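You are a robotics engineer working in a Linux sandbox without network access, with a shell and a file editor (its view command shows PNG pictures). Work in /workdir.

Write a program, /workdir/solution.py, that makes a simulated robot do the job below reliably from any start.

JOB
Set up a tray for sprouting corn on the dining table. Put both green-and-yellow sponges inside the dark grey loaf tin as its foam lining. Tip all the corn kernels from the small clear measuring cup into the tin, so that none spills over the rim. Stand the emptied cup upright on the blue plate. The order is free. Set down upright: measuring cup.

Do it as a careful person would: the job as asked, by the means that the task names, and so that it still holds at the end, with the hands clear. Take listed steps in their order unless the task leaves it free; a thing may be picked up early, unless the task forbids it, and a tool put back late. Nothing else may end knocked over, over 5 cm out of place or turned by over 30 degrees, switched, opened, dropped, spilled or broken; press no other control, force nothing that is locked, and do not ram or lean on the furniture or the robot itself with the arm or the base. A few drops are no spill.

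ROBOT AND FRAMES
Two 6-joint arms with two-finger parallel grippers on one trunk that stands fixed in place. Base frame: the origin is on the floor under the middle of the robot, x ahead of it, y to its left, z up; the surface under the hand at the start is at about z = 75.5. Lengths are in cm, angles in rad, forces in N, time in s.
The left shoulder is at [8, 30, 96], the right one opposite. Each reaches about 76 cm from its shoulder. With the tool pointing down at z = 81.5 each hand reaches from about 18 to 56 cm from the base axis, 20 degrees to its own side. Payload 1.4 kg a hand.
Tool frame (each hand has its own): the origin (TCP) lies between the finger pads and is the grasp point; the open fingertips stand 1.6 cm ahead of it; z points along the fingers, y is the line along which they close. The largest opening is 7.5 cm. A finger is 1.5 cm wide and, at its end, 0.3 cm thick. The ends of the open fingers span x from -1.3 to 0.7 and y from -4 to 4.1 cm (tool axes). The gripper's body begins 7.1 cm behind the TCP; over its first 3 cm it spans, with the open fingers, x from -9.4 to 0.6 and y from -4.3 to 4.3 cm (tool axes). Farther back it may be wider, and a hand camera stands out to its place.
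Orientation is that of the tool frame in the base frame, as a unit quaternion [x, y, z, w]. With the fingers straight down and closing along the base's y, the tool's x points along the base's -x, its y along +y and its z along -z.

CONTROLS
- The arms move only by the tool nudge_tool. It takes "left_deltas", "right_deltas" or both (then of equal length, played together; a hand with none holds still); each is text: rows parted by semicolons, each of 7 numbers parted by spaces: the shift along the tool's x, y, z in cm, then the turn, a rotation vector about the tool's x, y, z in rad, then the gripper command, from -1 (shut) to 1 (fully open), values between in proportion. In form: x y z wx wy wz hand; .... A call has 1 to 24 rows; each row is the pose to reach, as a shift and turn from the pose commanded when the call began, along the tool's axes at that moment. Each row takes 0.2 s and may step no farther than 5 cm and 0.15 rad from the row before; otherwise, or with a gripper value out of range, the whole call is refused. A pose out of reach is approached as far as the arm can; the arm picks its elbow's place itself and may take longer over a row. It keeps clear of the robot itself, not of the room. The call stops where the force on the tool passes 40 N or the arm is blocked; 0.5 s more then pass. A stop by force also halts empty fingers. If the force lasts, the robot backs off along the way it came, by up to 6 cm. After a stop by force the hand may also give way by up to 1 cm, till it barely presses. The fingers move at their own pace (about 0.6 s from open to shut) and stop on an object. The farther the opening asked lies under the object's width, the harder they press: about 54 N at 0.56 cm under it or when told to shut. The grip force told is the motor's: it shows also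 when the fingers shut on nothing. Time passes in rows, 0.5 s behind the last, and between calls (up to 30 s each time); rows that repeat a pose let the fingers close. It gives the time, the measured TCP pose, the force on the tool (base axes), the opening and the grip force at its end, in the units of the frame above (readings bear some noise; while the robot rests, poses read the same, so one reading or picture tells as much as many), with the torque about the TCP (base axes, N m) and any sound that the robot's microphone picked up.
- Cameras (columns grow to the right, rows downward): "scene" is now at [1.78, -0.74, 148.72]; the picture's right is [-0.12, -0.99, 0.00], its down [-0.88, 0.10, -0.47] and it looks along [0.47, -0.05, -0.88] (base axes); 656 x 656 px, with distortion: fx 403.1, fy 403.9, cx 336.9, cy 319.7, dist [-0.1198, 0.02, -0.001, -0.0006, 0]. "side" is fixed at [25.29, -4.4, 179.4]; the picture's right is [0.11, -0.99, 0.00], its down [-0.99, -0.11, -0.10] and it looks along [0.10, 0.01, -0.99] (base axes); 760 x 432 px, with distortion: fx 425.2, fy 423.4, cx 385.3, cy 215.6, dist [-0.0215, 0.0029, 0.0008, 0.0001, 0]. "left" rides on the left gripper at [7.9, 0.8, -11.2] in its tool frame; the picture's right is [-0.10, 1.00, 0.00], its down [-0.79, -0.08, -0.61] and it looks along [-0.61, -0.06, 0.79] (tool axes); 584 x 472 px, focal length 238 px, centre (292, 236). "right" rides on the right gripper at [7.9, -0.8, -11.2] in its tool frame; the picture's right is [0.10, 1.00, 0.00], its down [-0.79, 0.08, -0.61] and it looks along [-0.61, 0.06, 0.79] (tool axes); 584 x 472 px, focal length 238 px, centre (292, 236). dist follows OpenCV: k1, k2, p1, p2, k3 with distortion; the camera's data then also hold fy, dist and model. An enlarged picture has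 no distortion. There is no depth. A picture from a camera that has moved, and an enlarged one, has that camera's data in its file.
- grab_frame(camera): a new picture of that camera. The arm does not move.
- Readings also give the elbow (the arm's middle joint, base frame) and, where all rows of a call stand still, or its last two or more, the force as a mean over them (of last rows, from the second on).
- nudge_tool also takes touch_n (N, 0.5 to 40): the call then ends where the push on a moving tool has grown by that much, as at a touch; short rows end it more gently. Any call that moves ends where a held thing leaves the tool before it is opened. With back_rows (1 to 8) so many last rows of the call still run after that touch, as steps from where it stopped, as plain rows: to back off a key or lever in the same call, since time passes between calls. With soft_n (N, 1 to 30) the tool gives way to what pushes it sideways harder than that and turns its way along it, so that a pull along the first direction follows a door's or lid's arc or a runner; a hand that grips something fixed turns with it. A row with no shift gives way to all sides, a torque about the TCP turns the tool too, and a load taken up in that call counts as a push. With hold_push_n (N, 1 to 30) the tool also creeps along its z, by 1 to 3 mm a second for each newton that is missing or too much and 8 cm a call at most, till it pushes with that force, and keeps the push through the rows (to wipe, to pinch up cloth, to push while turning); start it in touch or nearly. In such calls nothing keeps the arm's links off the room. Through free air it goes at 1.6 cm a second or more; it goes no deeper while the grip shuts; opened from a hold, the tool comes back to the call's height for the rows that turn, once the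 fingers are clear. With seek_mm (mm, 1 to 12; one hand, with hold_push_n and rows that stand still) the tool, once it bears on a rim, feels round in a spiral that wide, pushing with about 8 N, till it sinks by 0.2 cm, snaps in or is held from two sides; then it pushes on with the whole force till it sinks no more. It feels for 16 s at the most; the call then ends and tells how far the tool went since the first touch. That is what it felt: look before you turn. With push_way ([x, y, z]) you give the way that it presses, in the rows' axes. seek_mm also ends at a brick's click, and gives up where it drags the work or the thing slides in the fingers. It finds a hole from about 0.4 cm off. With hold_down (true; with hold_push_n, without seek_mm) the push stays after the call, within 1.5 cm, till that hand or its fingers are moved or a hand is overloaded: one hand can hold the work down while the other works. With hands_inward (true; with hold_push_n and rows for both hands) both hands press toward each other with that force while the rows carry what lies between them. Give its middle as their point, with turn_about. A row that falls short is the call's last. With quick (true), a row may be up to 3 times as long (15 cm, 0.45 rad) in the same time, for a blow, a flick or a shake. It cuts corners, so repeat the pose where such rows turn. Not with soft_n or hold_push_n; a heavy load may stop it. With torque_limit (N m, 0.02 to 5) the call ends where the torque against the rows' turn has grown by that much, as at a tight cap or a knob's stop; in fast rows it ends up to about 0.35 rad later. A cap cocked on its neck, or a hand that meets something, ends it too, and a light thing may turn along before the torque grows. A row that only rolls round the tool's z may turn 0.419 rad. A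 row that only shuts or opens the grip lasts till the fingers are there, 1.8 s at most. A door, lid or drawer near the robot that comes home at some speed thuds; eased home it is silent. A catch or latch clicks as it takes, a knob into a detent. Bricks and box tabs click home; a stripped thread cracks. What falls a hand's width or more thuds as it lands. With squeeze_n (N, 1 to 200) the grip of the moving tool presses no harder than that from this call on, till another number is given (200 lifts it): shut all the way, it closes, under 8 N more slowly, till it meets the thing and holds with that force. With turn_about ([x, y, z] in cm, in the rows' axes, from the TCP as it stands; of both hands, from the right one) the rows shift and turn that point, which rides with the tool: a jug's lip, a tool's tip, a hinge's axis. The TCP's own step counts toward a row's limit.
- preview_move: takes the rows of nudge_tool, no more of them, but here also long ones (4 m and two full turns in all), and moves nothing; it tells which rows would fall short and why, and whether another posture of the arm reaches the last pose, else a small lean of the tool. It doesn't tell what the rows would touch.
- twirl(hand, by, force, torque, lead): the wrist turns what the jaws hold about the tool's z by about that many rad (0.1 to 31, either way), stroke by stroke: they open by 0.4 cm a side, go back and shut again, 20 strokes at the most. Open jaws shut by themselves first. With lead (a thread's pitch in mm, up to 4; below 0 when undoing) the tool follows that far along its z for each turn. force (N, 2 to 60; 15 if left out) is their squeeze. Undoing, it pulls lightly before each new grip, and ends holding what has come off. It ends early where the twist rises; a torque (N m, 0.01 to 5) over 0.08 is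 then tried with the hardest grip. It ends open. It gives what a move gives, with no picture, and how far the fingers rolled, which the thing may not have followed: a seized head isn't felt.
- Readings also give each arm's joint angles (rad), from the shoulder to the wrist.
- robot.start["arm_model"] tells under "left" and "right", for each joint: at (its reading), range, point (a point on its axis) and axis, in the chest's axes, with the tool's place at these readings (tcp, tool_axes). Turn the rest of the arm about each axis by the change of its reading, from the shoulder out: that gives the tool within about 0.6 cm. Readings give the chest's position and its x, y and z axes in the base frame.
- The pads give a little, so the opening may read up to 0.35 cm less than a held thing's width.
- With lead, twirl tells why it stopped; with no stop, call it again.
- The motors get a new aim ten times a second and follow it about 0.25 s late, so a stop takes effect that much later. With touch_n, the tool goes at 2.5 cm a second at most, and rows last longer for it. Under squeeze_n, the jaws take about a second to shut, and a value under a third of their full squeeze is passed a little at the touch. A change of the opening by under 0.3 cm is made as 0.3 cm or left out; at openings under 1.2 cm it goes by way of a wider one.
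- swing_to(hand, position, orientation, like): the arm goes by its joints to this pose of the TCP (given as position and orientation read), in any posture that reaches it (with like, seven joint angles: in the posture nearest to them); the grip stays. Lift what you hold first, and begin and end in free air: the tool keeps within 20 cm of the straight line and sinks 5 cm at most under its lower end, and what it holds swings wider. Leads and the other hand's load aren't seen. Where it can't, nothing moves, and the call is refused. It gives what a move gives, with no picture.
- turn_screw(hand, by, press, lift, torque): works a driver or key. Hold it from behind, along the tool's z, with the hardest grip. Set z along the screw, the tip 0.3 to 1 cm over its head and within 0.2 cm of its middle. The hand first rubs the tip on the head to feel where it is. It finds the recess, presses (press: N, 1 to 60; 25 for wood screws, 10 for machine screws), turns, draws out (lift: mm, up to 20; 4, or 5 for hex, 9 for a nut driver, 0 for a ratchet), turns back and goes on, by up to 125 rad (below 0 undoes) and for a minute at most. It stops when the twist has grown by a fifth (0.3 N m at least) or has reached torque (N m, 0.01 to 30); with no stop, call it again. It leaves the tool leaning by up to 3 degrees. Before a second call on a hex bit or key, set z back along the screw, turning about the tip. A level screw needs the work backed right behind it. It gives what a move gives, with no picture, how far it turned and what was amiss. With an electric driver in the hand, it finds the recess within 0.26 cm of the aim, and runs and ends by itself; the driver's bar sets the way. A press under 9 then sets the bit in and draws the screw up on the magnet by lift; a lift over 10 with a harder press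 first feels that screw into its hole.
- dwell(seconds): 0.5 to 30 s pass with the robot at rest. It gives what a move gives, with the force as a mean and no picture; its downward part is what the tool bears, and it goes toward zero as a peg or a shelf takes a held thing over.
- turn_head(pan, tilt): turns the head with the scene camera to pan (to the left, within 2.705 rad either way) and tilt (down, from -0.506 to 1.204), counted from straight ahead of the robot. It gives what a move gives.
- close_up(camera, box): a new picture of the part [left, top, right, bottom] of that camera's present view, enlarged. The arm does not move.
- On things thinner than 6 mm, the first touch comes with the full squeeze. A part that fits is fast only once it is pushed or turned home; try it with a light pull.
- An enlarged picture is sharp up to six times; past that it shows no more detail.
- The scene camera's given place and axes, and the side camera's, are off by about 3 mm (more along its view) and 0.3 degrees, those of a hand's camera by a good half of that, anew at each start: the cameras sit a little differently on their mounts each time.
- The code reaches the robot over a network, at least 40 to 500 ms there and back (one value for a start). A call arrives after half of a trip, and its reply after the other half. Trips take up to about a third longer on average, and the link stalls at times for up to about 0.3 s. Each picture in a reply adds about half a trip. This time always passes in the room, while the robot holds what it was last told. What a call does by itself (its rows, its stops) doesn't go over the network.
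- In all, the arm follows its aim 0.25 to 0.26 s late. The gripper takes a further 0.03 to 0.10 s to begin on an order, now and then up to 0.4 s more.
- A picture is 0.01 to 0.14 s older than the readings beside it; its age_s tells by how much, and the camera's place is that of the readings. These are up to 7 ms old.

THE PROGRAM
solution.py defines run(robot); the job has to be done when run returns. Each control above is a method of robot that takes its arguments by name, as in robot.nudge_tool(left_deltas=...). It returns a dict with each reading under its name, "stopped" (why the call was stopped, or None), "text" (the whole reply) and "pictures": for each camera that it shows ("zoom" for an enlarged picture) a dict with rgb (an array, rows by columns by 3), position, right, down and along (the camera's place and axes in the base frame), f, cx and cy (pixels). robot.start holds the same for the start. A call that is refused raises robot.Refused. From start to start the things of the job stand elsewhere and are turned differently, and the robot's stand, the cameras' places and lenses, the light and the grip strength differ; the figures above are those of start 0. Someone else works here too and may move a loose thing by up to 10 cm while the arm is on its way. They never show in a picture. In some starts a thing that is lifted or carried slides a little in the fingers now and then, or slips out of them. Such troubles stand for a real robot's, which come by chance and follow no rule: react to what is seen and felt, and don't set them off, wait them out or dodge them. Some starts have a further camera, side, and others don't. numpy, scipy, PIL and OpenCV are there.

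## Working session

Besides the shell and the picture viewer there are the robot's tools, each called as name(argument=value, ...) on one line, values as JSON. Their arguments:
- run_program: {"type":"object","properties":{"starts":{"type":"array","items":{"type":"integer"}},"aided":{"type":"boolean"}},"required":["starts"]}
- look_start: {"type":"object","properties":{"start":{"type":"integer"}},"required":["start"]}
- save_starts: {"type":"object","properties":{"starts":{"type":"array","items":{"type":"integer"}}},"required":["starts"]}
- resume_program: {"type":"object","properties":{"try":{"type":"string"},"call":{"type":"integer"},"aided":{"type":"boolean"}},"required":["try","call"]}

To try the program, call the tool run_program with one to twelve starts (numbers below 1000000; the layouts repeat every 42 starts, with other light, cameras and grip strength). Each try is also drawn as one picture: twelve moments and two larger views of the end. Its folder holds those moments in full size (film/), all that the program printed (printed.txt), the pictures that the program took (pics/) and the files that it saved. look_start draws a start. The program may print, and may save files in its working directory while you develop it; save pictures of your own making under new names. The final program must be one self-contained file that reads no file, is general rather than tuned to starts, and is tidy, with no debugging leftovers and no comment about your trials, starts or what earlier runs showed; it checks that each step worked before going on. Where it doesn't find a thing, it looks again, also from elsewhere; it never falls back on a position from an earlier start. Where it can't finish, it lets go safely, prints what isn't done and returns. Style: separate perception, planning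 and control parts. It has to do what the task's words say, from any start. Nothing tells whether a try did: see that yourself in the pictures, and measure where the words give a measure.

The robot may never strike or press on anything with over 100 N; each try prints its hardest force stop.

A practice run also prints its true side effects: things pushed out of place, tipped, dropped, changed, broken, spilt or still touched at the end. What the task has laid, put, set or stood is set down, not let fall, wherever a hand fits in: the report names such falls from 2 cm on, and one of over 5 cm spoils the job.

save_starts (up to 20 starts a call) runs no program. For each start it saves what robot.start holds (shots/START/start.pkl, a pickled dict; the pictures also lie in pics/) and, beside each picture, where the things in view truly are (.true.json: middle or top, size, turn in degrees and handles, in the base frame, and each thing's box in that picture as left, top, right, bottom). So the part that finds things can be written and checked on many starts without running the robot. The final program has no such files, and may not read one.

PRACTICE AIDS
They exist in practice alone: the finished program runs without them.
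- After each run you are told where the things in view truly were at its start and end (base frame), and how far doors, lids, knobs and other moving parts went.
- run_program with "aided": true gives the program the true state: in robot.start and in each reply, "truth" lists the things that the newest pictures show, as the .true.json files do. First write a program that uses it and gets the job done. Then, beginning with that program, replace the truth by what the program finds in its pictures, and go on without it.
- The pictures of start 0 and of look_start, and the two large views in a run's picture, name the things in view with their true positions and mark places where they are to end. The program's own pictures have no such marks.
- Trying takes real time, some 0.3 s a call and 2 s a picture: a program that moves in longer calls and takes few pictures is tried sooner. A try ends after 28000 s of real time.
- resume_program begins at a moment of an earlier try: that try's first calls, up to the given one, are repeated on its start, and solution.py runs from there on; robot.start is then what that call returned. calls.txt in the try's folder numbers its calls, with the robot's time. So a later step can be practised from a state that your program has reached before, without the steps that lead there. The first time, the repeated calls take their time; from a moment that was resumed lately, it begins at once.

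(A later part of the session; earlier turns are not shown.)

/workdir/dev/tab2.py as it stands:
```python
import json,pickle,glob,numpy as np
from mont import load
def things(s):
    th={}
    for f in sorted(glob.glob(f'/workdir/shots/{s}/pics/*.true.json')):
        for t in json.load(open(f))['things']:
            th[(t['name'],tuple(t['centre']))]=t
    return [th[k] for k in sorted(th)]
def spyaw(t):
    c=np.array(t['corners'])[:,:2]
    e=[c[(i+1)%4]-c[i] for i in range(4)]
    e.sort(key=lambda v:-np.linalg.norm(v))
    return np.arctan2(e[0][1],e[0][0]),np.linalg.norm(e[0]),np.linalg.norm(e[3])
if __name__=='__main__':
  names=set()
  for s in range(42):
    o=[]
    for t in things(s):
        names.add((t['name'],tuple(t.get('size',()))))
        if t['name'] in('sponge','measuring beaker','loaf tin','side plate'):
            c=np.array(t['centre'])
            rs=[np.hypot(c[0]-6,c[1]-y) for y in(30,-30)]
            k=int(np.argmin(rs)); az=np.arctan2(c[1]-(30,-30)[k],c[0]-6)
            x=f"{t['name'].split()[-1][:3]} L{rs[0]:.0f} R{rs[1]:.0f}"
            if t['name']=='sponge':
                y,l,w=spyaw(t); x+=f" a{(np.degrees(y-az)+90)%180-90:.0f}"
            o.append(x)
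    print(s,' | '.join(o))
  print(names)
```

```bash
cd /workdir/dev; cat s3_plan.py
```

```text
# ======================================================================================
# Planning
# ======================================================================================

LEAST_ROOM = 0.04
GRIP_PITCHES = deg([-30, -15, 0, 10, 20, 25, 30, 35, 40, 45, 50])
GRIP_OFFSETS = np.array([-3.0, -2.0, 0.0, 2.0])   # of the TCP along a sponge
GRIP_DEPTH = 2.0                                  # of the fingertips under a sponge's top
DRAG_DEPTH = 1.8                                  # of a fingertip that drags a sponge
HOVER = 6.5
RELEASE_OPENING = 7.0
CUP_GRIP_HEIGHT = 5.3
CUP_PITCHES = deg([-42, 57, -33, 50])             # below zero, the camera looks into the cup
POUR_TILTS = deg(np.arange(0, 131, 10))
CARRY_HEIGHT = TABLE + TIN_HEIGHT + 2.5           # of a carried cup's foot
REST = np.array([-0.6, -0.5, 0.0, 1.3, 0.9, np.pi / 2, 0.0])    # folded upright, out of the head camera's way
TUCK = np.array([0.0, -0.1, 0.0, 1.75, 1.4, np.pi / 2, 0.0])   # drawn in, on the way up from the start


def shortfall(value, wanted):
    return np.clip(1.0 - value / wanted, 0.0, None) ** 2


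@dataclass
class Slide:
    """A fingertip's way with a sponge: two tool poses that lead to it, then those in touch."""
    tools: Pose
    from_above: bool
    end: Pose


class Planner:
    """Finds hand poses and paths for one arm. Costs run from 0 (easy) up; inf is impossible."""

    def __init__(self, chain):
        self.chain = chain

    def distance(self, place):
        return np.linalg.norm((place - self.chain.root)[:2])

    def measure(self, world, tools, hull):
        """Joint room and clearance of a stack of tool poses."""
        q, room = self.chain.joints(tools)
        links, radii = self.chain.arm_hull(q)
        centres = np.concatenate([tools.outer(hull[:, :3]), links], -2)
        return room, world.gap(centres, np.r_[hull[:, 3], radii])

    def rate(self, world, paths, hull, least=0.3, wanted=1.2, least_room=LEAST_ROOM):
        """Cost of each of N short paths, given as tool poses (N, K)."""
        room = self.chain.joints(paths)[1].min(-1)
        cost = np.full(len(room), np.inf)
        good = np.flatnonzero(room > least_room)
        if len(good):
            gap = self.measure(world, paths[good], hull)[1].min(-1)
            cost[good] = np.where(gap > least, 2.0 * shortfall(room[good], 0.3) + 4.0 * shortfall(gap, wanted), np.inf)
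        return cost

    def entry(self, tools, rise=HOVER):
        """The way down to each tool pose, as poses (N, K) from the bottom up."""
        return Pose.stack([tools.moved(h * UP) for h in (0.0, 1.5, 3.5, rise)], 1)

    # ---- sponges ----

    @staticmethod
    def sponge_grips(sponges, flip, pitch, offset, lean):
        """Tool poses that take flat sponges across their width."""
        azimuth = sponges.yaw + flip
        axes = tool_axes(azimuth, pitch, lean)
        tips = np.array([(x, y, 1.6) for x in (-1.0, 0.6) for y in (-3.9, 3.9)])
        drop = -(tips @ inverse(axes))[..., 2].min(-1)
        rise = SPONGE[2] - GRIP_DEPTH - 2.0 * np.abs(lean) + drop
        return Pose(sponges.at + heading(azimuth) * offset[..., None] + rise[..., None] * UP, axes)

    def holds(self):
        """A sponge's pose in the tool frame for each grip pitch and offset."""
        pitch, offset = grid(GRIP_PITCHES, GRIP_OFFSETS)
        return self.sponge_grips(Pose(np.zeros(3)), 0 * pitch, pitch, offset, 0 * pitch).inv()

    def best_grip(self, world, sponge, hold_costs):
        """The best grip on a sponge, given what each hold will cost afterwards: cost and tool pose."""
        pitches, offsets = grid(GRIP_PITCHES, GRIP_OFFSETS)
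        hold, flip, lean = grid(np.flatnonzero(np.isfinite(hold_costs)), [0.0, np.pi], deg([0, -5, 5, -10, 10]))
        if not len(hold):
            return np.inf, None
        tools = self.sponge_grips(sponge, flip, pitches[hold], offsets[hold], lean)
        cost = self.rate(world.without(sponge), self.entry(tools), hand_hull(OPENING), least=0.5)
        cost += hold_costs[hold] + (lean / deg(7)) ** 2 + (offsets[hold] / 4) ** 2 + 0.3 * pitches[hold] ** 2
        best = cost.argmin()
        return cost[best], tools[best]

    def set_downs(self, world, spot, holds):
        """For each hold, the best way to lay the sponge at a spot (a pose on its floor): costs, tool poses."""
        hold, flip, tilt, lean = grid(np.arange(len(holds)), [0.0, np.pi], deg([0, -8, 8, -16]), deg([0, -6, 6]))
        axes = rot(Z, spot.yaw + flip) @ rot(X, lean) @ rot(Y, -tilt)
        height = np.abs(axes[:, 2, :]) @ SPONGE
        resting = Pose(spot.at + height[:, None] * UP, axes) @ holds[hold].inv()
        base = 1.2 * (height - SPONGE[2]) + (lean / deg(10)) ** 2
        costs, tools = np.full(len(holds), np.inf), [None] * len(holds)
        for fall in (0.0, 0.7, 1.4, 2.4):
            prior = base + 1.2 * fall + 2.0 * np.maximum(fall + height - SPONGE[2] - 1.5, 0)
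            tried = np.flatnonzero(prior < costs[hold])
            poses = resting[tried].moved(fall * UP)
            cost = prior[tried] + self.rate(world, self.entry(poses, HOVER - fall), hand_hull(RELEASE_OPENING), 0.1, 1.0)
            for k in np.flatnonzero(np.isfinite(cost)):
                if cost[k] < costs[hold[tried[k]]]:
                    costs[hold[tried[k]]], tools[hold[tried[k]]] = cost[k], poses[k]
        return costs, tools

    def grip_trouble(self, world, sponges, hold_costs):
        """How far each of N sponge poses is from an easy grip; smooth also where none is possible."""
        pitches, offsets = grid(GRIP_PITCHES, GRIP_OFFSETS)
        usable = np.flatnonzero(np.isfinite(hold_costs) & (offsets <= 0))
        usable = usable[np.argsort(hold_costs[usable] - 0.5 * pitches[usable])][:10]
        n, hold, flip, lean = grid(np.arange(len(sponges)), usable, [0.0, np.pi], deg([0, -5, 5]))
        tools = self.sponge_grips(sponges[n], flip, pitches[hold], offsets[hold], lean)
        room = np.minimum(self.chain.joints(tools)[1], self.chain.joints(tools.moved(HOVER * UP))[1])
        cost = 5.0 * np.maximum(0.4 - room, 0) + hold_costs[hold] - hold_costs[usable].min() + (lean / deg(7)) ** 2
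        cost = cost.reshape(len(sponges), -1)
        few = np.argsort(cost, 1)[:, :8] + cost.shape[1] * np.arange(len(sponges))[:, None]
        gap = self.measure(world, tools[few], hand_hull(OPENING))[1]
        return (cost.ravel()[few] + 2.5 * np.maximum(1.1 - gap, 0)).min(1)

    @staticmethod
    def slides(sponge):
        """Ways to move a sponge with one fingertip: its poses on the way, the fingertip's places on it, their normal.

        Pressed on the top, it follows without turning, and stays flat while enough of it lies ahead of
        the finger. Pushed low on a side, it turns about a fixed centre. One on its edge is tipped over.
        """
        shares = np.linspace(0, 1, 5)
        if on_edge(sponge):
            for side in (-1, 1):
                path = sponge.moved(5.0 * side * shares[:, None] * sponge.axes[:, 2])
                yield path, np.array([[x, 2.0, -side * SPONGE[2]] for x in (-1.5, 0.0, 1.5)]), -side * UP
            return
        x, y = grid(np.linspace(-3.4, 3.4, 5), np.linspace(-2.1, 2.1, 7))
        on_top = np.stack([x, y, np.full(len(x), SPONGE[2])], -1)
        for way in np.arange(24) * np.pi / 12:
            ahead = on_top + 4.4 * heading(way)
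            steady = on_top[(np.abs(ahead[:, :2]) < SPONGE[:2]).all(1)]
            for length in (4.0, 7.0, 10.0, 13.0):
                yield sponge @ Pose(shares[:, None] * length * heading(way), rot(Z, 0 * shares)), steady, None
        for axis, side, end, slant in itertools.product((0, 1), (-1, 1), (-1, 1), deg([-25, 0, 25])):
            contact, normal = np.array([0.0, 0.0, -0.2]), np.zeros(3)
            contact[axis], contact[1 - axis], normal[axis] = side * SPONGE[axis], end * (SPONGE[1 - axis] - 1.4), -side
            force = rot(Z, slant) @ normal
            curvature = np.cross(contact, force)[2] / 4.2 ** 2
            if abs(curvature) < 0.05:
                continue
            pivot = np.cross(UP, force) / curvature
            for angle in deg([20, 35, 50, 65]):
                turned = rot(Z, shares * angle * np.sign(curvature))
                if angle / abs(curvature) < 8.0:
                    yield sponge @ Pose(pivot - turned @ pivot, turned), contact[None], normal

    def finger_path(self, world, sponge_path, contacts, normal):
        """The best tool path for a slide: cost and poses, from beside or above the sponge to the end."""
        bearing = np.arctan2(*(sponge_path.at[0] - self.chain.root)[1::-1])
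        k, swing, pitch, roll = grid(np.arange(len(contacts)), deg([-20, -5, 5, 20]), deg([20, 35, 45, 55, 62]),
                                     deg([0, -60, 60, -85, 85, -105, 105]))
        axes = tool_axes(bearing + swing, pitch) @ rot(Z, roll)
        tips = np.swapaxes(sponge_path.outer(contacts), 0, 1)[k]
        first = tips[:, :1] + (1.5 * UP if normal is None else -2.0 * sponge_path.axes[0] @ normal)
        tips = np.concatenate([first + 4.5 * UP, first, tips], 1)
        paths = Pose(tips - (axes @ FINGERTIP)[:, None], np.repeat(axes[:, None], tips.shape[1], 1))
        cost = self.rate(world, paths, hand_hull(0.0), least=0.6, wanted=1.5, least_room=0.02)
        cost += 0.5 * pitch ** 2
        good = np.flatnonzero(np.isfinite(cost))
        if normal is None:
            way = unit(sponge_path.inv().axes[0] @ (sponge_path.at[-1] - sponge_path.at[0]))
            ahead = (SPONGE[:2] - np.abs(contacts[:, :2] + 4.4 * way[:2])).min(1)
            inside = (SPONGE[:2] - np.abs(contacts[:, :2])).min(1)
            cost += (1.5 * shortfall(ahead, 1.2) + 3.0 * shortfall(inside, 2.2))[k]
        if len(good):
            hull = hand_hull(0.0)
            spheres = paths[good].outer(hull[:, :3])
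            states = sponge_path[[0, 0, 0, 1, 2, 3, 4]]
            gaps = box_distance((spheres - states.at[:, None]) @ states.axes, SPONGE) - hull[:, 3]
            body = hull[:, 2] < -1.0
            clear = np.minimum(gaps[:, :2].min((1, 2)), gaps[:, 2:, body].min((1, 2)))
            cost[good] += np.where(clear > 0.3, 3.0 * shortfall(clear, 1.0), np.inf)
        best = cost.argmin()
        return cost[best], paths[best]

    def best_slide(self, world, sponge, hold_costs):
        """The slide that brings a sponge nearest to an easy grip, or None."""
        others, hull = world.without(sponge), sponge_hull()
        options = []
        for path, contacts, normal in self.slides(sponge):
            gaps = (others.things_distance(path.outer(hull[:, :3])) - hull[:, 3]).min(1)
            inward = world.top(path.at)
            if len(contacts) and gaps[1:].min() > min(0.8, gaps[0] - 0.1) and inward[1:].min() >= min(7.0, inward[0]):
                length = np.linalg.norm(path.at[-1] - path.at[0])
                extra = 0.06 * length + 2.0 * shortfall(gaps[-1], 2.5) + (0.0 if normal is None else 0.5)
                options.append((path, contacts, normal, extra))
        ends = Pose.stack([levelled(path[-1], TABLE + SPONGE[2]) for path, *_ in options] + [sponge])
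        trouble = self.grip_trouble(others, ends, hold_costs)
        priors = trouble[:-1] + np.array([option[-1] for option in options])
        best, least = None, np.inf
        for k in np.argsort(priors):
            if priors[k] < least and (on_edge(sponge) or trouble[k] < trouble[-1] - 0.5):
                path, contacts, normal, _ = options[k]
                cost, tools = self.finger_path(others, path, contacts, normal)
                if priors[k] + cost < least:
                    best, least = Slide(tools, normal is None, ends[k]), priors[k] + cost
        return best

    # ---- cup ----

    @staticmethod
    def cup_grip(pitch):
        """The tool in the frame of the held cup."""
        return Pose(np.array([-0.3 * np.sign(pitch), 0.0, CUP_GRIP_HEIGHT]), tool_axes(0.0, pitch))

    @staticmethod
    def laden_hull(grip):
        return np.concatenate([hand_hull(2 * CUP_MOUTH), carried(cup_hull(), grip.inv())])

    def cup_stands(self, world, place, grip):
        """The hand at a standing cup from all sides: costs, and the cup's poses turned with the hand."""
        azimuth = np.arange(48) * np.pi / 24
        cups = Pose.flat(*(np.full(len(azimuth), value) for value in place), azimuth)
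        paths = self.entry(cups @ grip, CARRY_HEIGHT - place[2])
        return self.rate(replace(world, cup=None), paths, hand_hull(OPENING), least=0.5, wanted=2.0), cups

    def carry(self, world, start, end, grip):
        """Poses of the upright cup from one place to another, round the shoulder, or None."""
        ends = np.stack([start.at, end.at]) - self.chain.root
        radius, bearing = np.hypot(ends[:, 0], ends[:, 1]), np.arctan2(ends[:, 1], ends[:, 0])
        hull = self.laden_hull(grip)
        share = np.linspace(0, 1, 16)
        short = wrap(end.yaw - start.yaw)
        for turn, rise in itertools.product((short, short - 2 * np.pi * np.sign(short)), (0.0, 3.0, 7.0)):
            at = heading(np.interp(share, [0, 1], bearing)) * np.interp(share, [0, 1], radius)[:, None]
            at[:, 2] = np.interp(share, [0, 1], ends[:, 2]) + rise * np.minimum(1, 5 * np.minimum(share, 1 - share))
            cups = Pose(at + self.chain.root, rot(Z, start.yaw + share * turn))
            room, gap = self.measure(replace(world, cup=None), cups @ grip, hull)
            if room.min() > LEAST_ROOM / 2 and gap.min() > min(1.5, gap[0] - 0.2, gap[-1] - 0.2):
                return cups
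        return None

    def pours(self, world, grip):
        """Ways to tip the cup over the tin with its lip low, best first: cost and the cup's poses.

        The lip lies on the side of the cup that is turned away from the hand, clear of the fingers.
        """
        world = replace(world, cup=None)
        camera_up = grip.axes[0, 2] < 0
        sides = np.pi + deg([0, -30, 30, -60, 60]) if camera_up else deg([0, -20, 20, -40, 40])
        way, drift, side, along, back = grid(np.arange(24) * np.pi / 12, deg([0, -35, 35, -70, 70]), sides,
                                             np.arange(-6.0, 7.0, 3.0), [0.0, 7.0])
        ways = way[:, None] + drift[:, None] * (POUR_TILTS - deg(90)) / POUR_TILTS[-1]
        axes = rot(Z, ways) @ rot(Y, POUR_TILTS) @ rot(Z, -side)[:, None]
        stream = heading(way - world.tin.yaw)
        lips = world.tin.outer(np.stack([along, -1.5 * stream[:, 1], 0 * along], -1))
        inward = unit((self.chain.root - lips) * [1, 1, 0]) * back[:, None]
        lips = lips[:, None] + inward[:, None] * np.clip(1 - POUR_TILTS / deg(40), 0, 1)[:, None]
        lowest = np.interp(POUR_TILTS, deg([0, 30, 80, 130]),
                           [CARRY_HEIGHT - TABLE + CUP_HEIGHT, 14.5, TIN_HEIGHT, TIN_HEIGHT + 0.5])
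        lip = CUP_MOUTH * heading(side) + CUP_HEIGHT * UP
        cups = Pose(lips + lowest[:, None] * UP - apply(axes, lip[:, None]), axes)
        room = self.chain.joints(cups[:, 1::2].moved(UP) @ grip)[1].min(1)
        ahead = TIN_MOUTH[0] - np.abs(along + 4.0 * stream[:, 0])
        prior = (3.0 * shortfall(room, 0.3) + 1.0 * stream[:, 1] ** 2 + 4.0 * shortfall(ahead, 9.0)
                 + 4.0 * shortfall(TIN_MOUTH[0] - np.abs(along), 8.0) + 0.3 * drift ** 2 + 0.1 * back)
        order = [k for k in np.argsort(prior) if room[k] > LEAST_ROOM][:200]
        cups, hull = cups[order], self.laden_hull(grip)
        rise, tight = np.zeros(cups.at.shape[:2]), np.ones(cups.at.shape[:2], bool)
        for _ in range(10):
            tight[tight] = self.measure(world, cups[tight].moved(rise[tight][:, None] * UP) @ grip, hull)[1] < 1.5
            rise += 0.8 * tight
        steps = np.abs(np.subtract.outer(*2 * [np.arange(len(POUR_TILTS))]))
        rise = (rise[:, None, :] - 1.5 * steps).max(-1)
        cups = cups.moved(rise[..., None] * UP)
        cost = prior[order] + 0.7 * rise[:, POUR_TILTS > deg(65)].mean(1)
        cost[tight.any(1) | (self.chain.joints(cups @ grip)[1].min(1) < LEAST_ROOM)] = np.inf
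        return [(cost[k], cups[k]) for k in np.argsort(cost) if np.isfinite(cost[k])]

    def best_stand(self, world, stands, other, grip):
        """Of the cup's stands, the best one that a carry links with the upright pose `other`: cost, pose."""
        costs, cups = stands
        costs = costs + 0.3 * np.abs(wrap(cups.yaw - other.yaw))
        for k in np.argsort(costs)[:min(10, np.isfinite(costs).sum())]:
            if self.carry(world, cups[k].moved((CARRY_HEIGHT - cups.at[k, 2]) * UP), other, grip) is not None:
                return costs[k], cups[k]
        return np.inf, None

    def best_pour(self, world, cup, grip):
        """For the carried cup, the way to the tin and its poses while it is tipped, or None."""
        for _, cups in self.pours(world, grip)[:25]:
            way = self.carry(world, cup, cups[0], grip)
            if way is not None:
                return way, cups
        return None

    def to_plate(self, world, cup, grip):
        """For the carried cup, the way to above the plate and its pose on it, or None."""
        stand = self.best_stand(world, self.cup_stands(world, world.plate.at + PLATE_FLOOR * UP, grip), cup, grip)[1]
        way = stand and self.carry(world, cup, levelled(stand, CARRY_HEIGHT), grip)
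        return way and (way, stand)

    def best_cup_plan(self, world):
        """How to take the cup so that it can be poured and stood on the plate: cost, grip, cup pose."""
        best = (np.inf, None, None)
        for pitch in CUP_PITCHES:
            grip = self.cup_grip(pitch)
            takes = self.cup_stands(world, world.cup.at, grip)
            leaves = self.cup_stands(world, world.plate.at + PLATE_FLOOR * UP, grip)
            if np.isinf(takes[0].min() + leaves[0].min()):
                continue
            seen = set()
            for cost, cups in self.pours(world, grip):
                key = round(float(cups.yaw[0]) / 0.5)
                if cost + takes[0].min() + leaves[0].min() >= best[0]:
                    break
                if key not in seen:
                    seen.add(key)
                    taking, cup = self.best_stand(world, takes, cups[0], grip)
                    total = cost + taking + self.best_stand(world, leaves, cups[0], grip)[0]
                    best = min(best, (total, grip, cup), key=lambda plan: plan[0])
        return best

    # ---- free moves ----

    def raised(self, tool, height):
        """Two poses on the way up: straight at first, then leaning back as far as the arm's length asks."""
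        inward = unit((self.chain.root - tool.at) * [1, 1, 0])
        tops = tool.moved(height * UP + np.arange(6.0)[:, None] * inward)
        room = np.minimum(self.chain.joints(tops)[1], 2 * LEAST_ROOM)
        return Pose.chain([tool.moved(min(height, HOVER) * UP), tops[int(room.argmax())]])

    def lookout(self, world):
        """A tool pose from which the hand camera looks down on the tin and what is round it, or None."""
        pitch, back = grid(deg([-30, -15, 0, 15]), [-8.0, -4.0, 0.0, 5.0, 10.0, 15.0])
        bearing = np.arctan2(*(world.tin.at - self.chain.root)[1::-1])
        tools = Pose(world.tin.at + 20.0 * UP - back[:, None] * heading(bearing), tool_axes(bearing, pitch))
        cost = self.rate(world, tools[:, None], hand_hull(OPENING), least=2.0) + 0.1 * back + pitch
        return tools[cost.argmin()] if np.isfinite(cost.min()) else None

    def route(self, world, start, goal, hull):
        """Joint angles on a clear way from one posture to another: as low as is safe, else by the rest posture."""
        def lifted(q, share):
            return q + share * (REST - q) * [0, 1, 0, 1, 1, 0, 0]

        high = min(np.abs((q - REST)[[1, 3, 4]]).max() for q in (start, goal)) < 0.15
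        best, widest = None, -np.inf
        for share in (0.8,) if high else (0.0, 0.15, 0.3, 0.5, 0.8):
            corners = [start, lifted(start, share), lifted(goal, share), goal]
            path = np.concatenate([np.linspace(a, b, 12)[1:] for a, b in zip(corners, corners[1:])])
            tools = self.chain.tool(np.r_[[start], path])
            gap = self.measure(world, tools, hull)[1]
            margin = gap.min() - min(3.0, gap[0] - 0.2, gap[-1] - 0.2)
            if margin > widest:
                best, widest = path, margin
            if margin >= 0:
                break
        return best


def tin_spots(world, inside):
    """Where a further sponge can lie flat in the tin: (cost, pose on the floor), lengthwise or across."""
    free = [(-TIN_BED[0], TIN_BED[0])]
    for sponge in inside:
        along = world.tin.inner(sponge.outer(sponge_hull()[:, :3]))[:, 0]
        low, high = along.min() - 0.6, along.max() + 0.6
        free = [part for a, b in free for part in ((a, min(b, low)), (max(a, high), b))]
    spots = []
    for a, b in free:
        for half, yaw, bed, needed, margins in ((SPONGE[0], 0.0, 0.0, 0.3, [0.6]), (SPONGE[1], np.pi / 2, 0.4, 1.4, [1.6, 3.0])):
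            slack = b - a - 2 * half
            if slack < needed:
                continue
            margins = [min(m, slack / 2) for m in (margins + [slack / 2, 2.0] if inside else margins)]
            for along in sorted({round(u, 1) for m in margins for u in (a + half + m, b - half - m)}):
                tight = min(along - half - a, b - along - half) if inside else 1.0
                spots.append((2.0 * bed + 1.5 * shortfall(tight, 1.3), world.tin @ Pose.flat(along, 0.0, TIN_FLOOR + bed, yaw)))
    return spots


def lining_costs(planners, world):
    """The spots for the next sponge, their own costs, and for each arm what each hold will cost at each spot.

    The world is without that sponge. A spot's own cost also counts how well it leaves room for the other one.
    """
    waiting = [s for s in world.sponges if not world.in_tin(s)]
    own, spots = zip(*tin_spots(world, [s for s in world.sponges if world.in_tin(s)]))
    own = np.array(own)
    costs = {side: np.array([p.set_downs(world, spot, p.holds())[0] for spot in spots]) for side, p in planners.items()}
    if waiting:
        reach = {side: p.distance(waiting[0].at) for side, p in planners.items()}
        second = own + np.min([costs[side].min(1) for side in planners if reach[side] <= max(min(reach.values()), 58.0)], 0)
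        along = np.array([world.tin.inner(spot.at)[0] for spot in spots])
        half = np.array([np.abs(world.tin.axes[:, 0] @ spot.axes) @ SPONGE for spot in spots])
        fits = np.abs(along[:, None] - along) > half[:, None] + half + 0.3
        own = own + np.where(fits, np.minimum(second, 20.0), 30.0).min(1)
    return spots, own, costs


def sponge_plan(planners, world, sponge):
    """The arm that is to handle a sponge next, and its grip pose, or a slide if that pays, or None."""
    _, own, costs = lining_costs(planners, world.without(sponge))
    holds = {side: (own[:, None] + cost).min(0) for side, cost in costs.items()}
    grips = {side: p.best_grip(world, sponge, holds[side]) for side, p in planners.items()}
    side = min(grips, key=lambda name: grips[name][0])
    cost, grip = (np.inf, None) if on_edge(sponge) else grips[side]
    if not cost < holds[side].min() + 3.0:
        for other in sorted(planners, key=lambda name: planners[name].distance(sponge.at)):
            slide = planners[other].best_slide(world, sponge, holds[other]) if np.isfinite(holds[other].min()) else None
            if slide is not None:
                return other, slide
    return side, grip if np.isfinite(cost) else None


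def lining_pose(planners, side, world, held):
    """The tool pose at which an arm best lets go of the sponge that it holds, or None."""
    spots, own, _ = lining_costs(planners, world)
    options = [planners[side].set_downs(world, spot, held[None]) for spot in spots]
    return options[np.argmin(own + [costs[0] for costs, _ in options])][1][0]
```

```bash
cd /workdir/dev; cat s4_ctl.py s5_job.py; cat offline.py t13.py t16.py
```

```text
# ======================================================================================
# Control
# ======================================================================================

class Setback(Exception):
    """A step did not work out; the job looks again and plans anew."""


def difference(goal, pose):
    """The shift and turn, in base axes, that lead from a pose to a goal."""
    return np.r_[goal.at - pose.at, Rotation.from_matrix(goal.axes @ pose.axes.T).as_rotvec()]


def resample(path, step, turn):
    """Poses along a path after its first, evenly spaced by at most `step` cm and `turn` rad."""
    turns = Rotation.from_matrix(path.axes)
    legs = np.maximum(np.linalg.norm(np.diff(path.at, axis=0), axis=1) / step,
                      (turns[1:] * turns[:-1].inv()).magnitude() / turn)
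    progress = np.r_[0.0, np.cumsum(legs + 1e-6)]
    stops = np.linspace(0, progress[-1], int(np.ceil(progress[-1])) + 1)[1:]
    at = np.stack([np.interp(stops, progress, values) for values in path.at.T], -1)
    return Pose(at, Slerp(progress, turns)(stops).as_matrix())


class Arm:
    """Drives one arm. `tool` is where the hand is read to be, `aim` where it has been told to be."""
    FAST, STEADY, SLOW, POURING = (4.5, 0.12), (2.5, 0.1), (1.0, 0.05), (1.0, 0.035)   # cm and rad a row
    MOST_OFFSET = np.array([2.0, 2.0, 2.5, 0.08, 0.08, 0.08])

    def __init__(self, robot, side):
        self.robot, self.side = robot, side
        self.chain = Chain(side, robot.start["arm_model"][side], np.array(robot.start["chest position"], float))
        self.planner = Planner(self.chain)
        self.read(robot.start)
        self.aim, self.jaws, self.parked = self.tool, 1.0, False
        self.trail = []       # the aims since the jaws last moved

    def read(self, reply):
        def value(name):
            return np.array(reply[f"{self.side}_{name}"], float)

        self.tool = Pose(value("position"), Rotation.from_quat(value("orientation")).as_matrix())
        self.q, self.force = value("joint angles"), value("ft_force")
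        self.opening = float(value("gripper_width"))

    def _play(self, poses, **options):
        """Run the poses as rows, in as many calls as it takes."""
        while len(poses):
            local = self.aim.inv() @ poses[:24]
            rows = np.c_[local.at, Rotation.from_matrix(local.axes).as_rotvec(), np.full(len(local), self.jaws)]
            jumps = np.flatnonzero(np.linalg.norm(np.diff(rows[:, 3:6], axis=0), axis=1) > 0.148)
            count = jumps[0] + 1 if len(jumps) else len(rows)
            text = "; ".join(" ".join(f"{value:.4f}" for value in row) for row in rows[:count])
            try:
                reply = self.robot.nudge_tool(**{f"{self.side}_deltas": text}, **options)
            except self.robot.Refused as refusal:
                raise Setback(f"a move was refused: {refusal}") from refusal
            self.read(reply)
            if reply["stopped"]:
                self.aim = self.tool
                raise Setback(f"the {self.side} arm was stopped: {reply['stopped']}")
            self.trail.append(poses[:count])
            self.aim, poses = poses[count - 1], poses[count:]
            if "out of reach" in reply["text"]:
                self.aim = self.tool
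                poses = resample(Pose.chain([self.aim, poses]), *self.FAST) if len(poses) else poses

    def move(self, *parts, pace=STEADY):
        """Command the hand through poses or stacks of poses."""
        self._play(resample(Pose.chain([self.aim, *parts]), *pace))

    def track(self, *parts, pace=STEADY):
        """Like move, but making up for the sag and lag that the hand has now."""
        offset = np.clip(difference(self.aim, self.tool), -self.MOST_OFFSET, self.MOST_OFFSET)
        path = Pose.chain(parts)
        self.move(Pose(path.at + offset[:3], Rotation.from_rotvec(offset[3:]).as_matrix() @ path.axes), pace=pace)

    def settle(self, goal, tolerance=0.25, tries=3, pace=STEADY):
        """Bring the hand to a pose by its readings; tells by how much it still misses."""
        for _ in range(tries):
            self.track(goal, pace=pace)
            error = difference(goal, self.tool)
            miss = max(np.linalg.norm(error[:3]), 8.0 * np.linalg.norm(error[3:]))
            if miss < tolerance:
                break
        return miss

    def set_jaws(self, opening, squeeze=None):
        jaws = 2.0 * opening / OPENING - 1.0
        if jaws != self.jaws:
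            self.jaws, self.trail = jaws, []
            self._play(self.aim[None], **({} if squeeze is None else {"squeeze_n": squeeze}))

    @property
    def holds_something(self):
        return self.jaws < 0 and self.opening > 1.5

    def retrace(self):
        """Go back to where the jaws last moved."""
        self.move(*(poses[::-1] for poses in self.trail[::-1]))

    def wait(self, seconds):
        self.read(self.robot.dwell(seconds=seconds))

    def rise(self, height, pace=STEADY):
        self.move(self.planner.raised(self.tool, height), pace=pace)

    def travel(self, world, goal, hull, pace=FAST):
        """Go to a tool pose through free air."""
        way = self.planner.route(world, self.q, self.chain.joints(goal)[0], hull)
        self.move(self.chain.tool(way[:-1]), goal, pace=pace)
        self.parked = False

    def fold(self):
        """From the start, draw the hand in and fold the arm up in its own plane."""
        way = np.concatenate([np.linspace(self.q, TUCK, 8)[1:], np.linspace(TUCK, REST, 8)[1:]])
        self.move(self.chain.tool(way), pace=self.FAST)
        self.parked = True

    def park(self, world):
        if not self.parked:
            self.travel(world, self.chain.tool(REST), hand_hull(self.opening))
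            self.parked = True


# ======================================================================================
# The job
# ======================================================================================

SQUEEZE = 15.0


def expect(value, complaint):
    if value is None or value is False:
        raise Setback(complaint)
    return value


def in_place(sighting, name):
    expect(sighting is not None and not sighting.moved, f"{name} is not where it was")
    return sighting


class Job:
    def __init__(self, robot):
        self.arms = {side: Arm(robot, side) for side in ("left", "right")}
        self.planners = {side: arm.planner for side, arm in self.arms.items()}
        self.eyes = Eyes(robot, list(self.arms.values()))
        self.world = World()

    def do(self):
        """Survey the table and do the next step, till all is done or the tries for it are used up."""
        tries = {self.advance_sponge: 12, self.empty_cup: 4}
        for arm in self.arms.values():
            arm.fold()
        for _ in range(sum(tries.values()) + 3):
            try:
                self.survey()
                step = next((step for step in self.open_steps() if tries[step]), None)
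                if step is None:
                    break
                tries[step] -= 1
                step()
            except Setback as why:
                print(f"Setback: {why}.")
                self.let_go()
        for shortcoming in self.shortcomings():
            print(f"Not done: {shortcoming}.")

    def loose_sponges(self):
        return [s for s in self.world.sponges if not self.world.in_tin(s)]

    def cup_is_done(self):
        return self.world.on_plate(self.world.cup) and not self.world.corn

    def open_steps(self):
        if self.world.tin and self.loose_sponges():
            yield self.advance_sponge
        if self.world.tin and self.world.cup and self.world.plate and not self.cup_is_done():
            yield self.empty_cup

    def shortcomings(self):
        texts = {self.advance_sponge: "a sponge is not in the tin", self.empty_cup: "the cup does not stand empty on the plate"}
        return [f"{name} was not found" for name in self.world.missing()] + [texts[step] for step in self.open_steps()]

    def survey(self):
        for arm in self.arms.values():
            arm.park(self.world)
        self.world = self.eyes.survey()
        if self.world.tin and len(self.world.sponges) < 2:
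            self.look_round_tin()

    def look_round_tin(self):
        """Look with a hand camera for a sponge that the head cannot see."""
        arm = self.by_distance(self.world.tin.at)[0]
        arm.travel(self.world, expect(arm.planner.lookout(self.world), "no way to look round the tin"), hand_hull(arm.opening))
        known = self.world.sponges
        found = [s for s in self.eyes.sponges_round(arm, self.world.tin) if all(np.linalg.norm(s.at - k.at) > 4.0 for k in known)]
        self.world = replace(self.world, sponges=(*known, *found)[:2])
        arm.park(self.world)

    def let_go(self):
        """Put what is still held back where it was taken, and lift the hands clear."""
        for arm in self.arms.values():
            if not arm.parked:
                with suppress(Setback):
                    if arm.holds_something:
                        arm.retrace()
                with suppress(Setback):
                    if arm.holds_something:
                        arm.set_jaws(OPENING)
                    arm.rise(HOVER)

    def by_distance(self, place):
        return sorted(self.arms.values(), key=lambda arm: arm.planner.distance(place))

    # ---- sponges ----

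    def advance_sponge(self):
        """Carry a sponge into the tin, or first slide it to where it can be taken."""
        for sponge in sorted(self.loose_sponges(), key=lambda s: min(p.distance(s.at) for p in self.planners.values())):
            side, plan = sponge_plan(self.planners, self.world, sponge)
            if isinstance(plan, Slide):
                return self.slide_sponge(self.arms[side], sponge, plan)
            if plan is not None:
                return self.lay_sponge(self.arms[side], self.take_sponge(self.arms[side], sponge, plan))
        raise Setback("a sponge is out of reach")

    def slide_sponge(self, arm, sponge, slide):
        arm.set_jaws(0.0)
        arm.travel(self.world, slide.tools[0], hand_hull(0.0))
        seen = in_place(self.eyes.sponge(arm, sponge), "a sponge")
        arm.settle(seen.corrected(slide.tools[1]).moved(0.0 if slide.from_above else 2.5 * UP), 0.4, 2)
        seen = in_place(self.eyes.sponge(arm, sponge, seen) or seen, "a sponge")
        tools = seen.corrected(slide.tools)
        if slide.from_above:
            arm.track(tools[2].moved(-DRAG_DEPTH * UP), pace=arm.SLOW)
            arm.move(tools[3:].moved(arm.aim.at - tools.at[2]), pace=arm.SLOW)
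        else:
            arm.settle(tools[1], 0.4, 2)
            arm.track(tools[2:], pace=arm.SLOW)
            arm.move(arm.tool.moved(1.2 * unit(tools.at[-2] - tools.at[-1])))
        arm.rise(HOVER)

    def straddle(self, arm, sponge, grip):
        """Lower the open fingers beside a sponge in stages, each only when they are seen to be in line with it."""
        heights, stage = (GRIP_DEPTH + 0.8, GRIP_DEPTH - 0.8, 0.0), 0
        seen = in_place(self.eyes.sponge(arm, sponge), "a sponge")
        for _ in range(8):
            arm.settle(seen.corrected(grip).moved(heights[stage] * UP), 0.3, 1, arm.SLOW if stage else arm.STEADY)
            seen = in_place(self.eyes.sponge(arm, sponge, seen), "a sponge")
            miss = (arm.tool.at - seen.corrected(grip).at) @ seen.upright.axes
            if abs(miss[1]) > (0.3, 0.55, 0.9)[stage]:
                stage = 0
            elif stage < 2:
                stage += 1
            elif miss[2] < 0.6:
                return arm.tool.inv() @ seen.seen
        raise Setback("the fingers did not get round a sponge")

    def take_sponge(self, arm, sponge, grip):
        """Lift a sponge; tells its pose in the hand."""
        arm.set_jaws(OPENING)
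        arm.travel(self.world, grip.moved(HOVER * UP), hand_hull(OPENING))
        self.straddle(arm, sponge, grip)
        arm.set_jaws(0.0, SQUEEZE)
        self.world = self.world.without(sponge)
        arm.rise(TIN_HEIGHT + 3.0)
        expect(arm.holds_something, "a sponge did not come up with the hand")
        return expect(self.eyes.held_sponge(arm, grip.inv() @ sponge), "a sponge is not held as it should be")

    def lay_sponge(self, arm, held):
        for _ in range(3):
            tool = expect(lining_pose(self.planners, arm.side, self.world, held), "no way to lay the sponge as it is held")
            hull = np.concatenate([hand_hull(2 * SPONGE[1]), carried(sponge_hull(), held)])
            arm.travel(self.world, arm.planner.raised(tool, TIN_HEIGHT + 2.5)[-1], hull, arm.STEADY)
            tin = expect(self.eyes.tin(arm, held.outer(SPONGE_BODY), self.world.tin), "the tin is not where it was")
            planned, held = held, self.eyes.held_sponge(arm, held) or held
            if not tin.moved and np.linalg.norm(held.at - planned.at) < 1.0:
                break
            self.world = self.world.with_tin(levelled(tin.upright, TABLE))
        else:
            raise Setback("the tin or the sponge does not stay in place")
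        tool = tool.moved((tool @ planned).at - (tool @ held).at)
        over_rim = (TABLE + TIN_HEIGHT + SPONGE[2] + 0.5 - (tool @ held).at[2]) * UP
        arm.settle(tin.corrected(tool.moved(over_rim)), 0.4, 2)
        again = self.eyes.tin(arm, held.outer(SPONGE_BODY), self.world.tin)
        tin = in_place(again or tin, "the tin")
        arm.settle(tin.corrected(tool.moved(over_rim / 2)), 0.5, 1, arm.SLOW)
        arm.settle(tin.corrected(tool), 0.5, 2, arm.SLOW)
        arm.set_jaws(RELEASE_OPENING)
        arm.rise(TIN_HEIGHT + 1.0, arm.SLOW)

    # ---- cup ----

    def empty_cup(self):
        for arm in self.by_distance(self.world.cup.at):
            _, grip, cup = arm.planner.best_cup_plan(self.world)
            if grip is not None:
                grip = self.take_cup(arm, grip, cup)
                self.pour(arm, grip)
                return self.stand_cup(arm, self.cup_grip(arm, grip))
        raise Setback("the cup is out of reach")

    def cup_grip(self, arm, grip):
        """How the cup is held by now."""
        expect(arm.holds_something, "the cup is not in the hand")
        return (self.eyes.held_cup(arm, grip.inv()) or grip.inv()).inv()

    def take_cup(self, arm, grip, cup):
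        arm.set_jaws(OPENING)
        arm.travel(self.world, (cup @ grip).moved(9.0 * UP), hand_hull(OPENING))
        seen = in_place(self.eyes.cup(arm, cup), "the cup")
        for height in (5.0, 0.0, 0.0):
            arm.settle(seen.corrected(cup @ grip).moved(height * UP), 0.4, 2)
            seen = in_place(self.eyes.cup(arm, cup, seen), "the cup")
            if np.linalg.norm(seen.corrected(cup @ grip).at - arm.tool.at) < 0.5:
                break
        arm.set_jaws(0.0, SQUEEZE)
        expect(abs(arm.opening - 4.7) < 0.8, "the fingers did not shut on the cup")
        self.world = replace(self.world, cup=None)
        arm.rise(CARRY_HEIGHT - cup.at[2])
        return self.cup_grip(arm, grip)

    def pour(self, arm, grip):
        load = grip.inv().outer(CUP_BODY)
        for _ in range(3):
            way, cups = expect(arm.planner.best_pour(self.world, levelled(arm.tool @ grip.inv()), grip), "no way to pour")
            arm.move(way @ grip)
            tin = expect(self.eyes.tin(arm, load, self.world.tin), "the tin is not where it was")
            if not tin.moved:
                break
            self.world = self.world.with_tin(levelled(tin.upright, TABLE))
        else:
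            raise Setback("the tin does not stay in place")
        tools = levelled(tin.upright, TABLE) @ self.world.tin.inv() @ cups @ grip
        arm.track(tools[:7])
        for first in range(7, len(tools), 2):
            arm.track(tools[first:first + 2], pace=arm.POURING)
        arm.wait(1.0)
        arm.track(tools[::-1])

    def stand_cup(self, arm, grip):
        load = grip.inv().outer(CUP_BODY)
        for _ in range(3):
            way, cup = expect(arm.planner.to_plate(self.world, levelled(arm.tool @ grip.inv()), grip), "no way to the plate")
            arm.move(way @ grip)
            plate = expect(self.eyes.plate(arm, load, self.world.plate), "the plate is not where it was")
            if not plate.moved:
                break
            self.world = replace(self.world, plate=levelled(plate.upright, TABLE))
        else:
            raise Setback("the plate does not stay in place")
        arm.settle(plate.corrected(cup @ grip).moved(3.5 * UP), 0.5, 2)
        plate = in_place(self.eyes.plate(arm, load, self.world.plate) or plate, "the plate")
        arm.settle(plate.corrected(cup @ self.cup_grip(arm, grip)).moved(0.1 * UP), 0.5, 2, arm.SLOW)
        arm.set_jaws(OPENING)
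        arm.rise(9.0)


def run(robot):
    Job(robot).do()
import sys,time,pickle
src=''.join(open(f'/workdir/dev/{n}.py').read() for n in ('s0_head','s1_geom','s2_see','s3_plan'))
exec(compile(src,'all','exec'))
from mont import load
from tab2 import things,spyaw
np.set_printoptions(precision=2,suppress=True,linewidth=200)
def truth_world(th):
    w=World(); sp=[]; cyl=[]
    for t in th:
        c=t['centre']; n=t['name']
        if n=='loaf tin': w.tin=Pose.flat(c[0],c[1],TABLE,deg(t['yaw']))
        elif n=='side plate': w.plate=Pose.flat(c[0],c[1],TABLE)
        elif n=='measuring beaker': w.cup=Pose.flat(c[0],c[1],t['foot_top_z'][0])
        elif n=='sponge': sp.append(Pose.flat(c[0],c[1],c[2],spyaw(t)[0]))
        elif n=='serving turntable': cyl.append((c[0],c[1],13.2,78.3)); tt=np.array(c)
        else:
            cyl.append((c[0],c[1],t['size'][0]/2,t['foot_top_z'][1]))
            if n=='salt shaker': ty=deg(t['yaw'])
    w.sponges=tuple(sp)
    # room frame from the turntable: table edges
    ty={0:deg(-135),1:deg(-90),2:deg(-180)}[0 if -35<tt[1]<0 else 1 if tt[1]>0 else 2]
    fr=Pose.flat(tt[0],tt[1],TABLE,ty+np.pi/2)
    g=fr@Pose.flat(-12,40,0); cyl.append((g.at[0],g.at[1],3.3,84.5))
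    corner=np.array([0,-90,TABLE]); P=np.stack(np.meshgrid(np.arange(120),np.arange(200),np.arange(20),indexing='ij'),-1)+corner
    d=np.min([box_distance(np.stack([np.hypot(P[...,0]-x,P[...,1]-y),P[...,2]-z+20],-1),[r,20]) for x,y,r,z in cyl],0)
    w.clutter=Field(d,corner)
    L=fr.inner(P[:,:,0].astype(float)); w.top=Field(np.minimum(L[...,0]+44,L[...,1]+35),corner[:2])
    return w
def planners():
    m=load(0)['arm_model']; return {s:Planner(Chain(s,m[s],np.array([0,0,96.]))) for s in('left','right')}
def describe(pl,t):
    q,room=pl.chain.joints(t); return f"at{t.at} tilt{np.degrees(np.arccos(-t.axes[2,2])):.0f} room{room:.2f}"
from mont import mont
def tool_of(r,side): return Pose(np.array(r[side+'_position']),Rotation.from_quat(r[side+'_orientation']).as_matrix())
def canvas(v): return np.clip(v.rgb[:,:,::-1],0,255).astype(np.uint8).copy()
def hull_draw(im,v,P,col=(0,255,255)):
    h=cv2.convexHull(np.clip(v.project(P)*16,-1e6,1e6).astype(np.int32)); cv2.polylines(im,[h],True,col,1,cv2.LINE_AA,4)
def mask_draw(im,m,col): im[m&~ndimage.binary_erosion(m)]=col
from offline import *
PL=planners()
for s in range(42):
    w=truth_world(things(s)); t0=time.time(); o=[]
    w.sponges=tuple(w.tin@Pose.flat(u,0,2.3) for u in(-5,5))
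    side='left' if w.cup.at[1]>0 else 'right'; pl=PL[side]
    for p in (-42,57,-33,50):
        CUP_PITCHES=deg([p]); import offline; offline.CUP_PITCHES=CUP_PITCHES
        c,grip,cup=pl.best_cup_plan(w)
        o.append(f"{p}: {c:4.1f} az{np.degrees(cup.yaw):5.0f}" if grip else f"{p}:     -       ")
    print(s,side,'%.1fs'%(time.time()-t0),' | '.join(o))
from offline import *
PL=planners()
for s in range(42):
    w=truth_world(things(s)); o=[]
    sps=sorted(w.sponges,key=lambda p:min(np.linalg.norm((p.at-pl.chain.root)[:2]) for pl in PL.values()))
    w.sponges=tuple(sps)
    for n in range(7):
        loose=[p for p in w.sponges if not w.in_tin(p)]
        if not loose: break
        sp=loose[0]; t0=time.time()
        spots,costs=lining_costs(PL,w,sp)
        G={side:pl.best_grip(w,sp,costs[side].min(0)) for side,pl in PL.items()}
        side=min(G,key=lambda k:G[k][0]); c,tool=G[side]
        if np.isfinite(c) and c-costs[side].min()<3:
            held=tool.inv()@sp
            res=[(PL[side].set_downs(w.without(sp),spot,held[None])) for spot in spots]
            k=int(np.argmin([r[0][0]+costs[side][i].min() for i,r in enumerate(res)]))
            w.sponges=tuple(p for p in w.sponges if p is not sp)+(spots[k].moved(1.6*UP),)
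            o.append(f"{side[0]} carry {c:.1f}/{costs[side].min():.1f} tilt{np.degrees(np.arccos(-tool.axes[2,2])):.0f} u{w.tin.inner(spots[k].at)[0]:.0f} {res[k][0][0]:.1f} ({time.time()-t0:.1f}s)")
        else:
            side=min(PL,key=lambda k:np.linalg.norm((sp.at-PL[k].chain.root)[:2]))
            sl=PL[side].best_slide(w,sp,costs[side].min(0))
            if sl is None: o.append(f'NO SLIDE grip {c:.1f}'); break
            kind,tools,end=sl
            w.sponges=(end,)+tuple(p for p in w.sponges if p is not sp)
            o.append(f"{side[0]} {kind} {(end.at-sp.at)[:2].round()} {np.degrees(wrap(end.yaw-sp.yaw)):.0f} ({time.time()-t0:.1f}s)")
    print(s,' | '.join(o),flush=True)
```

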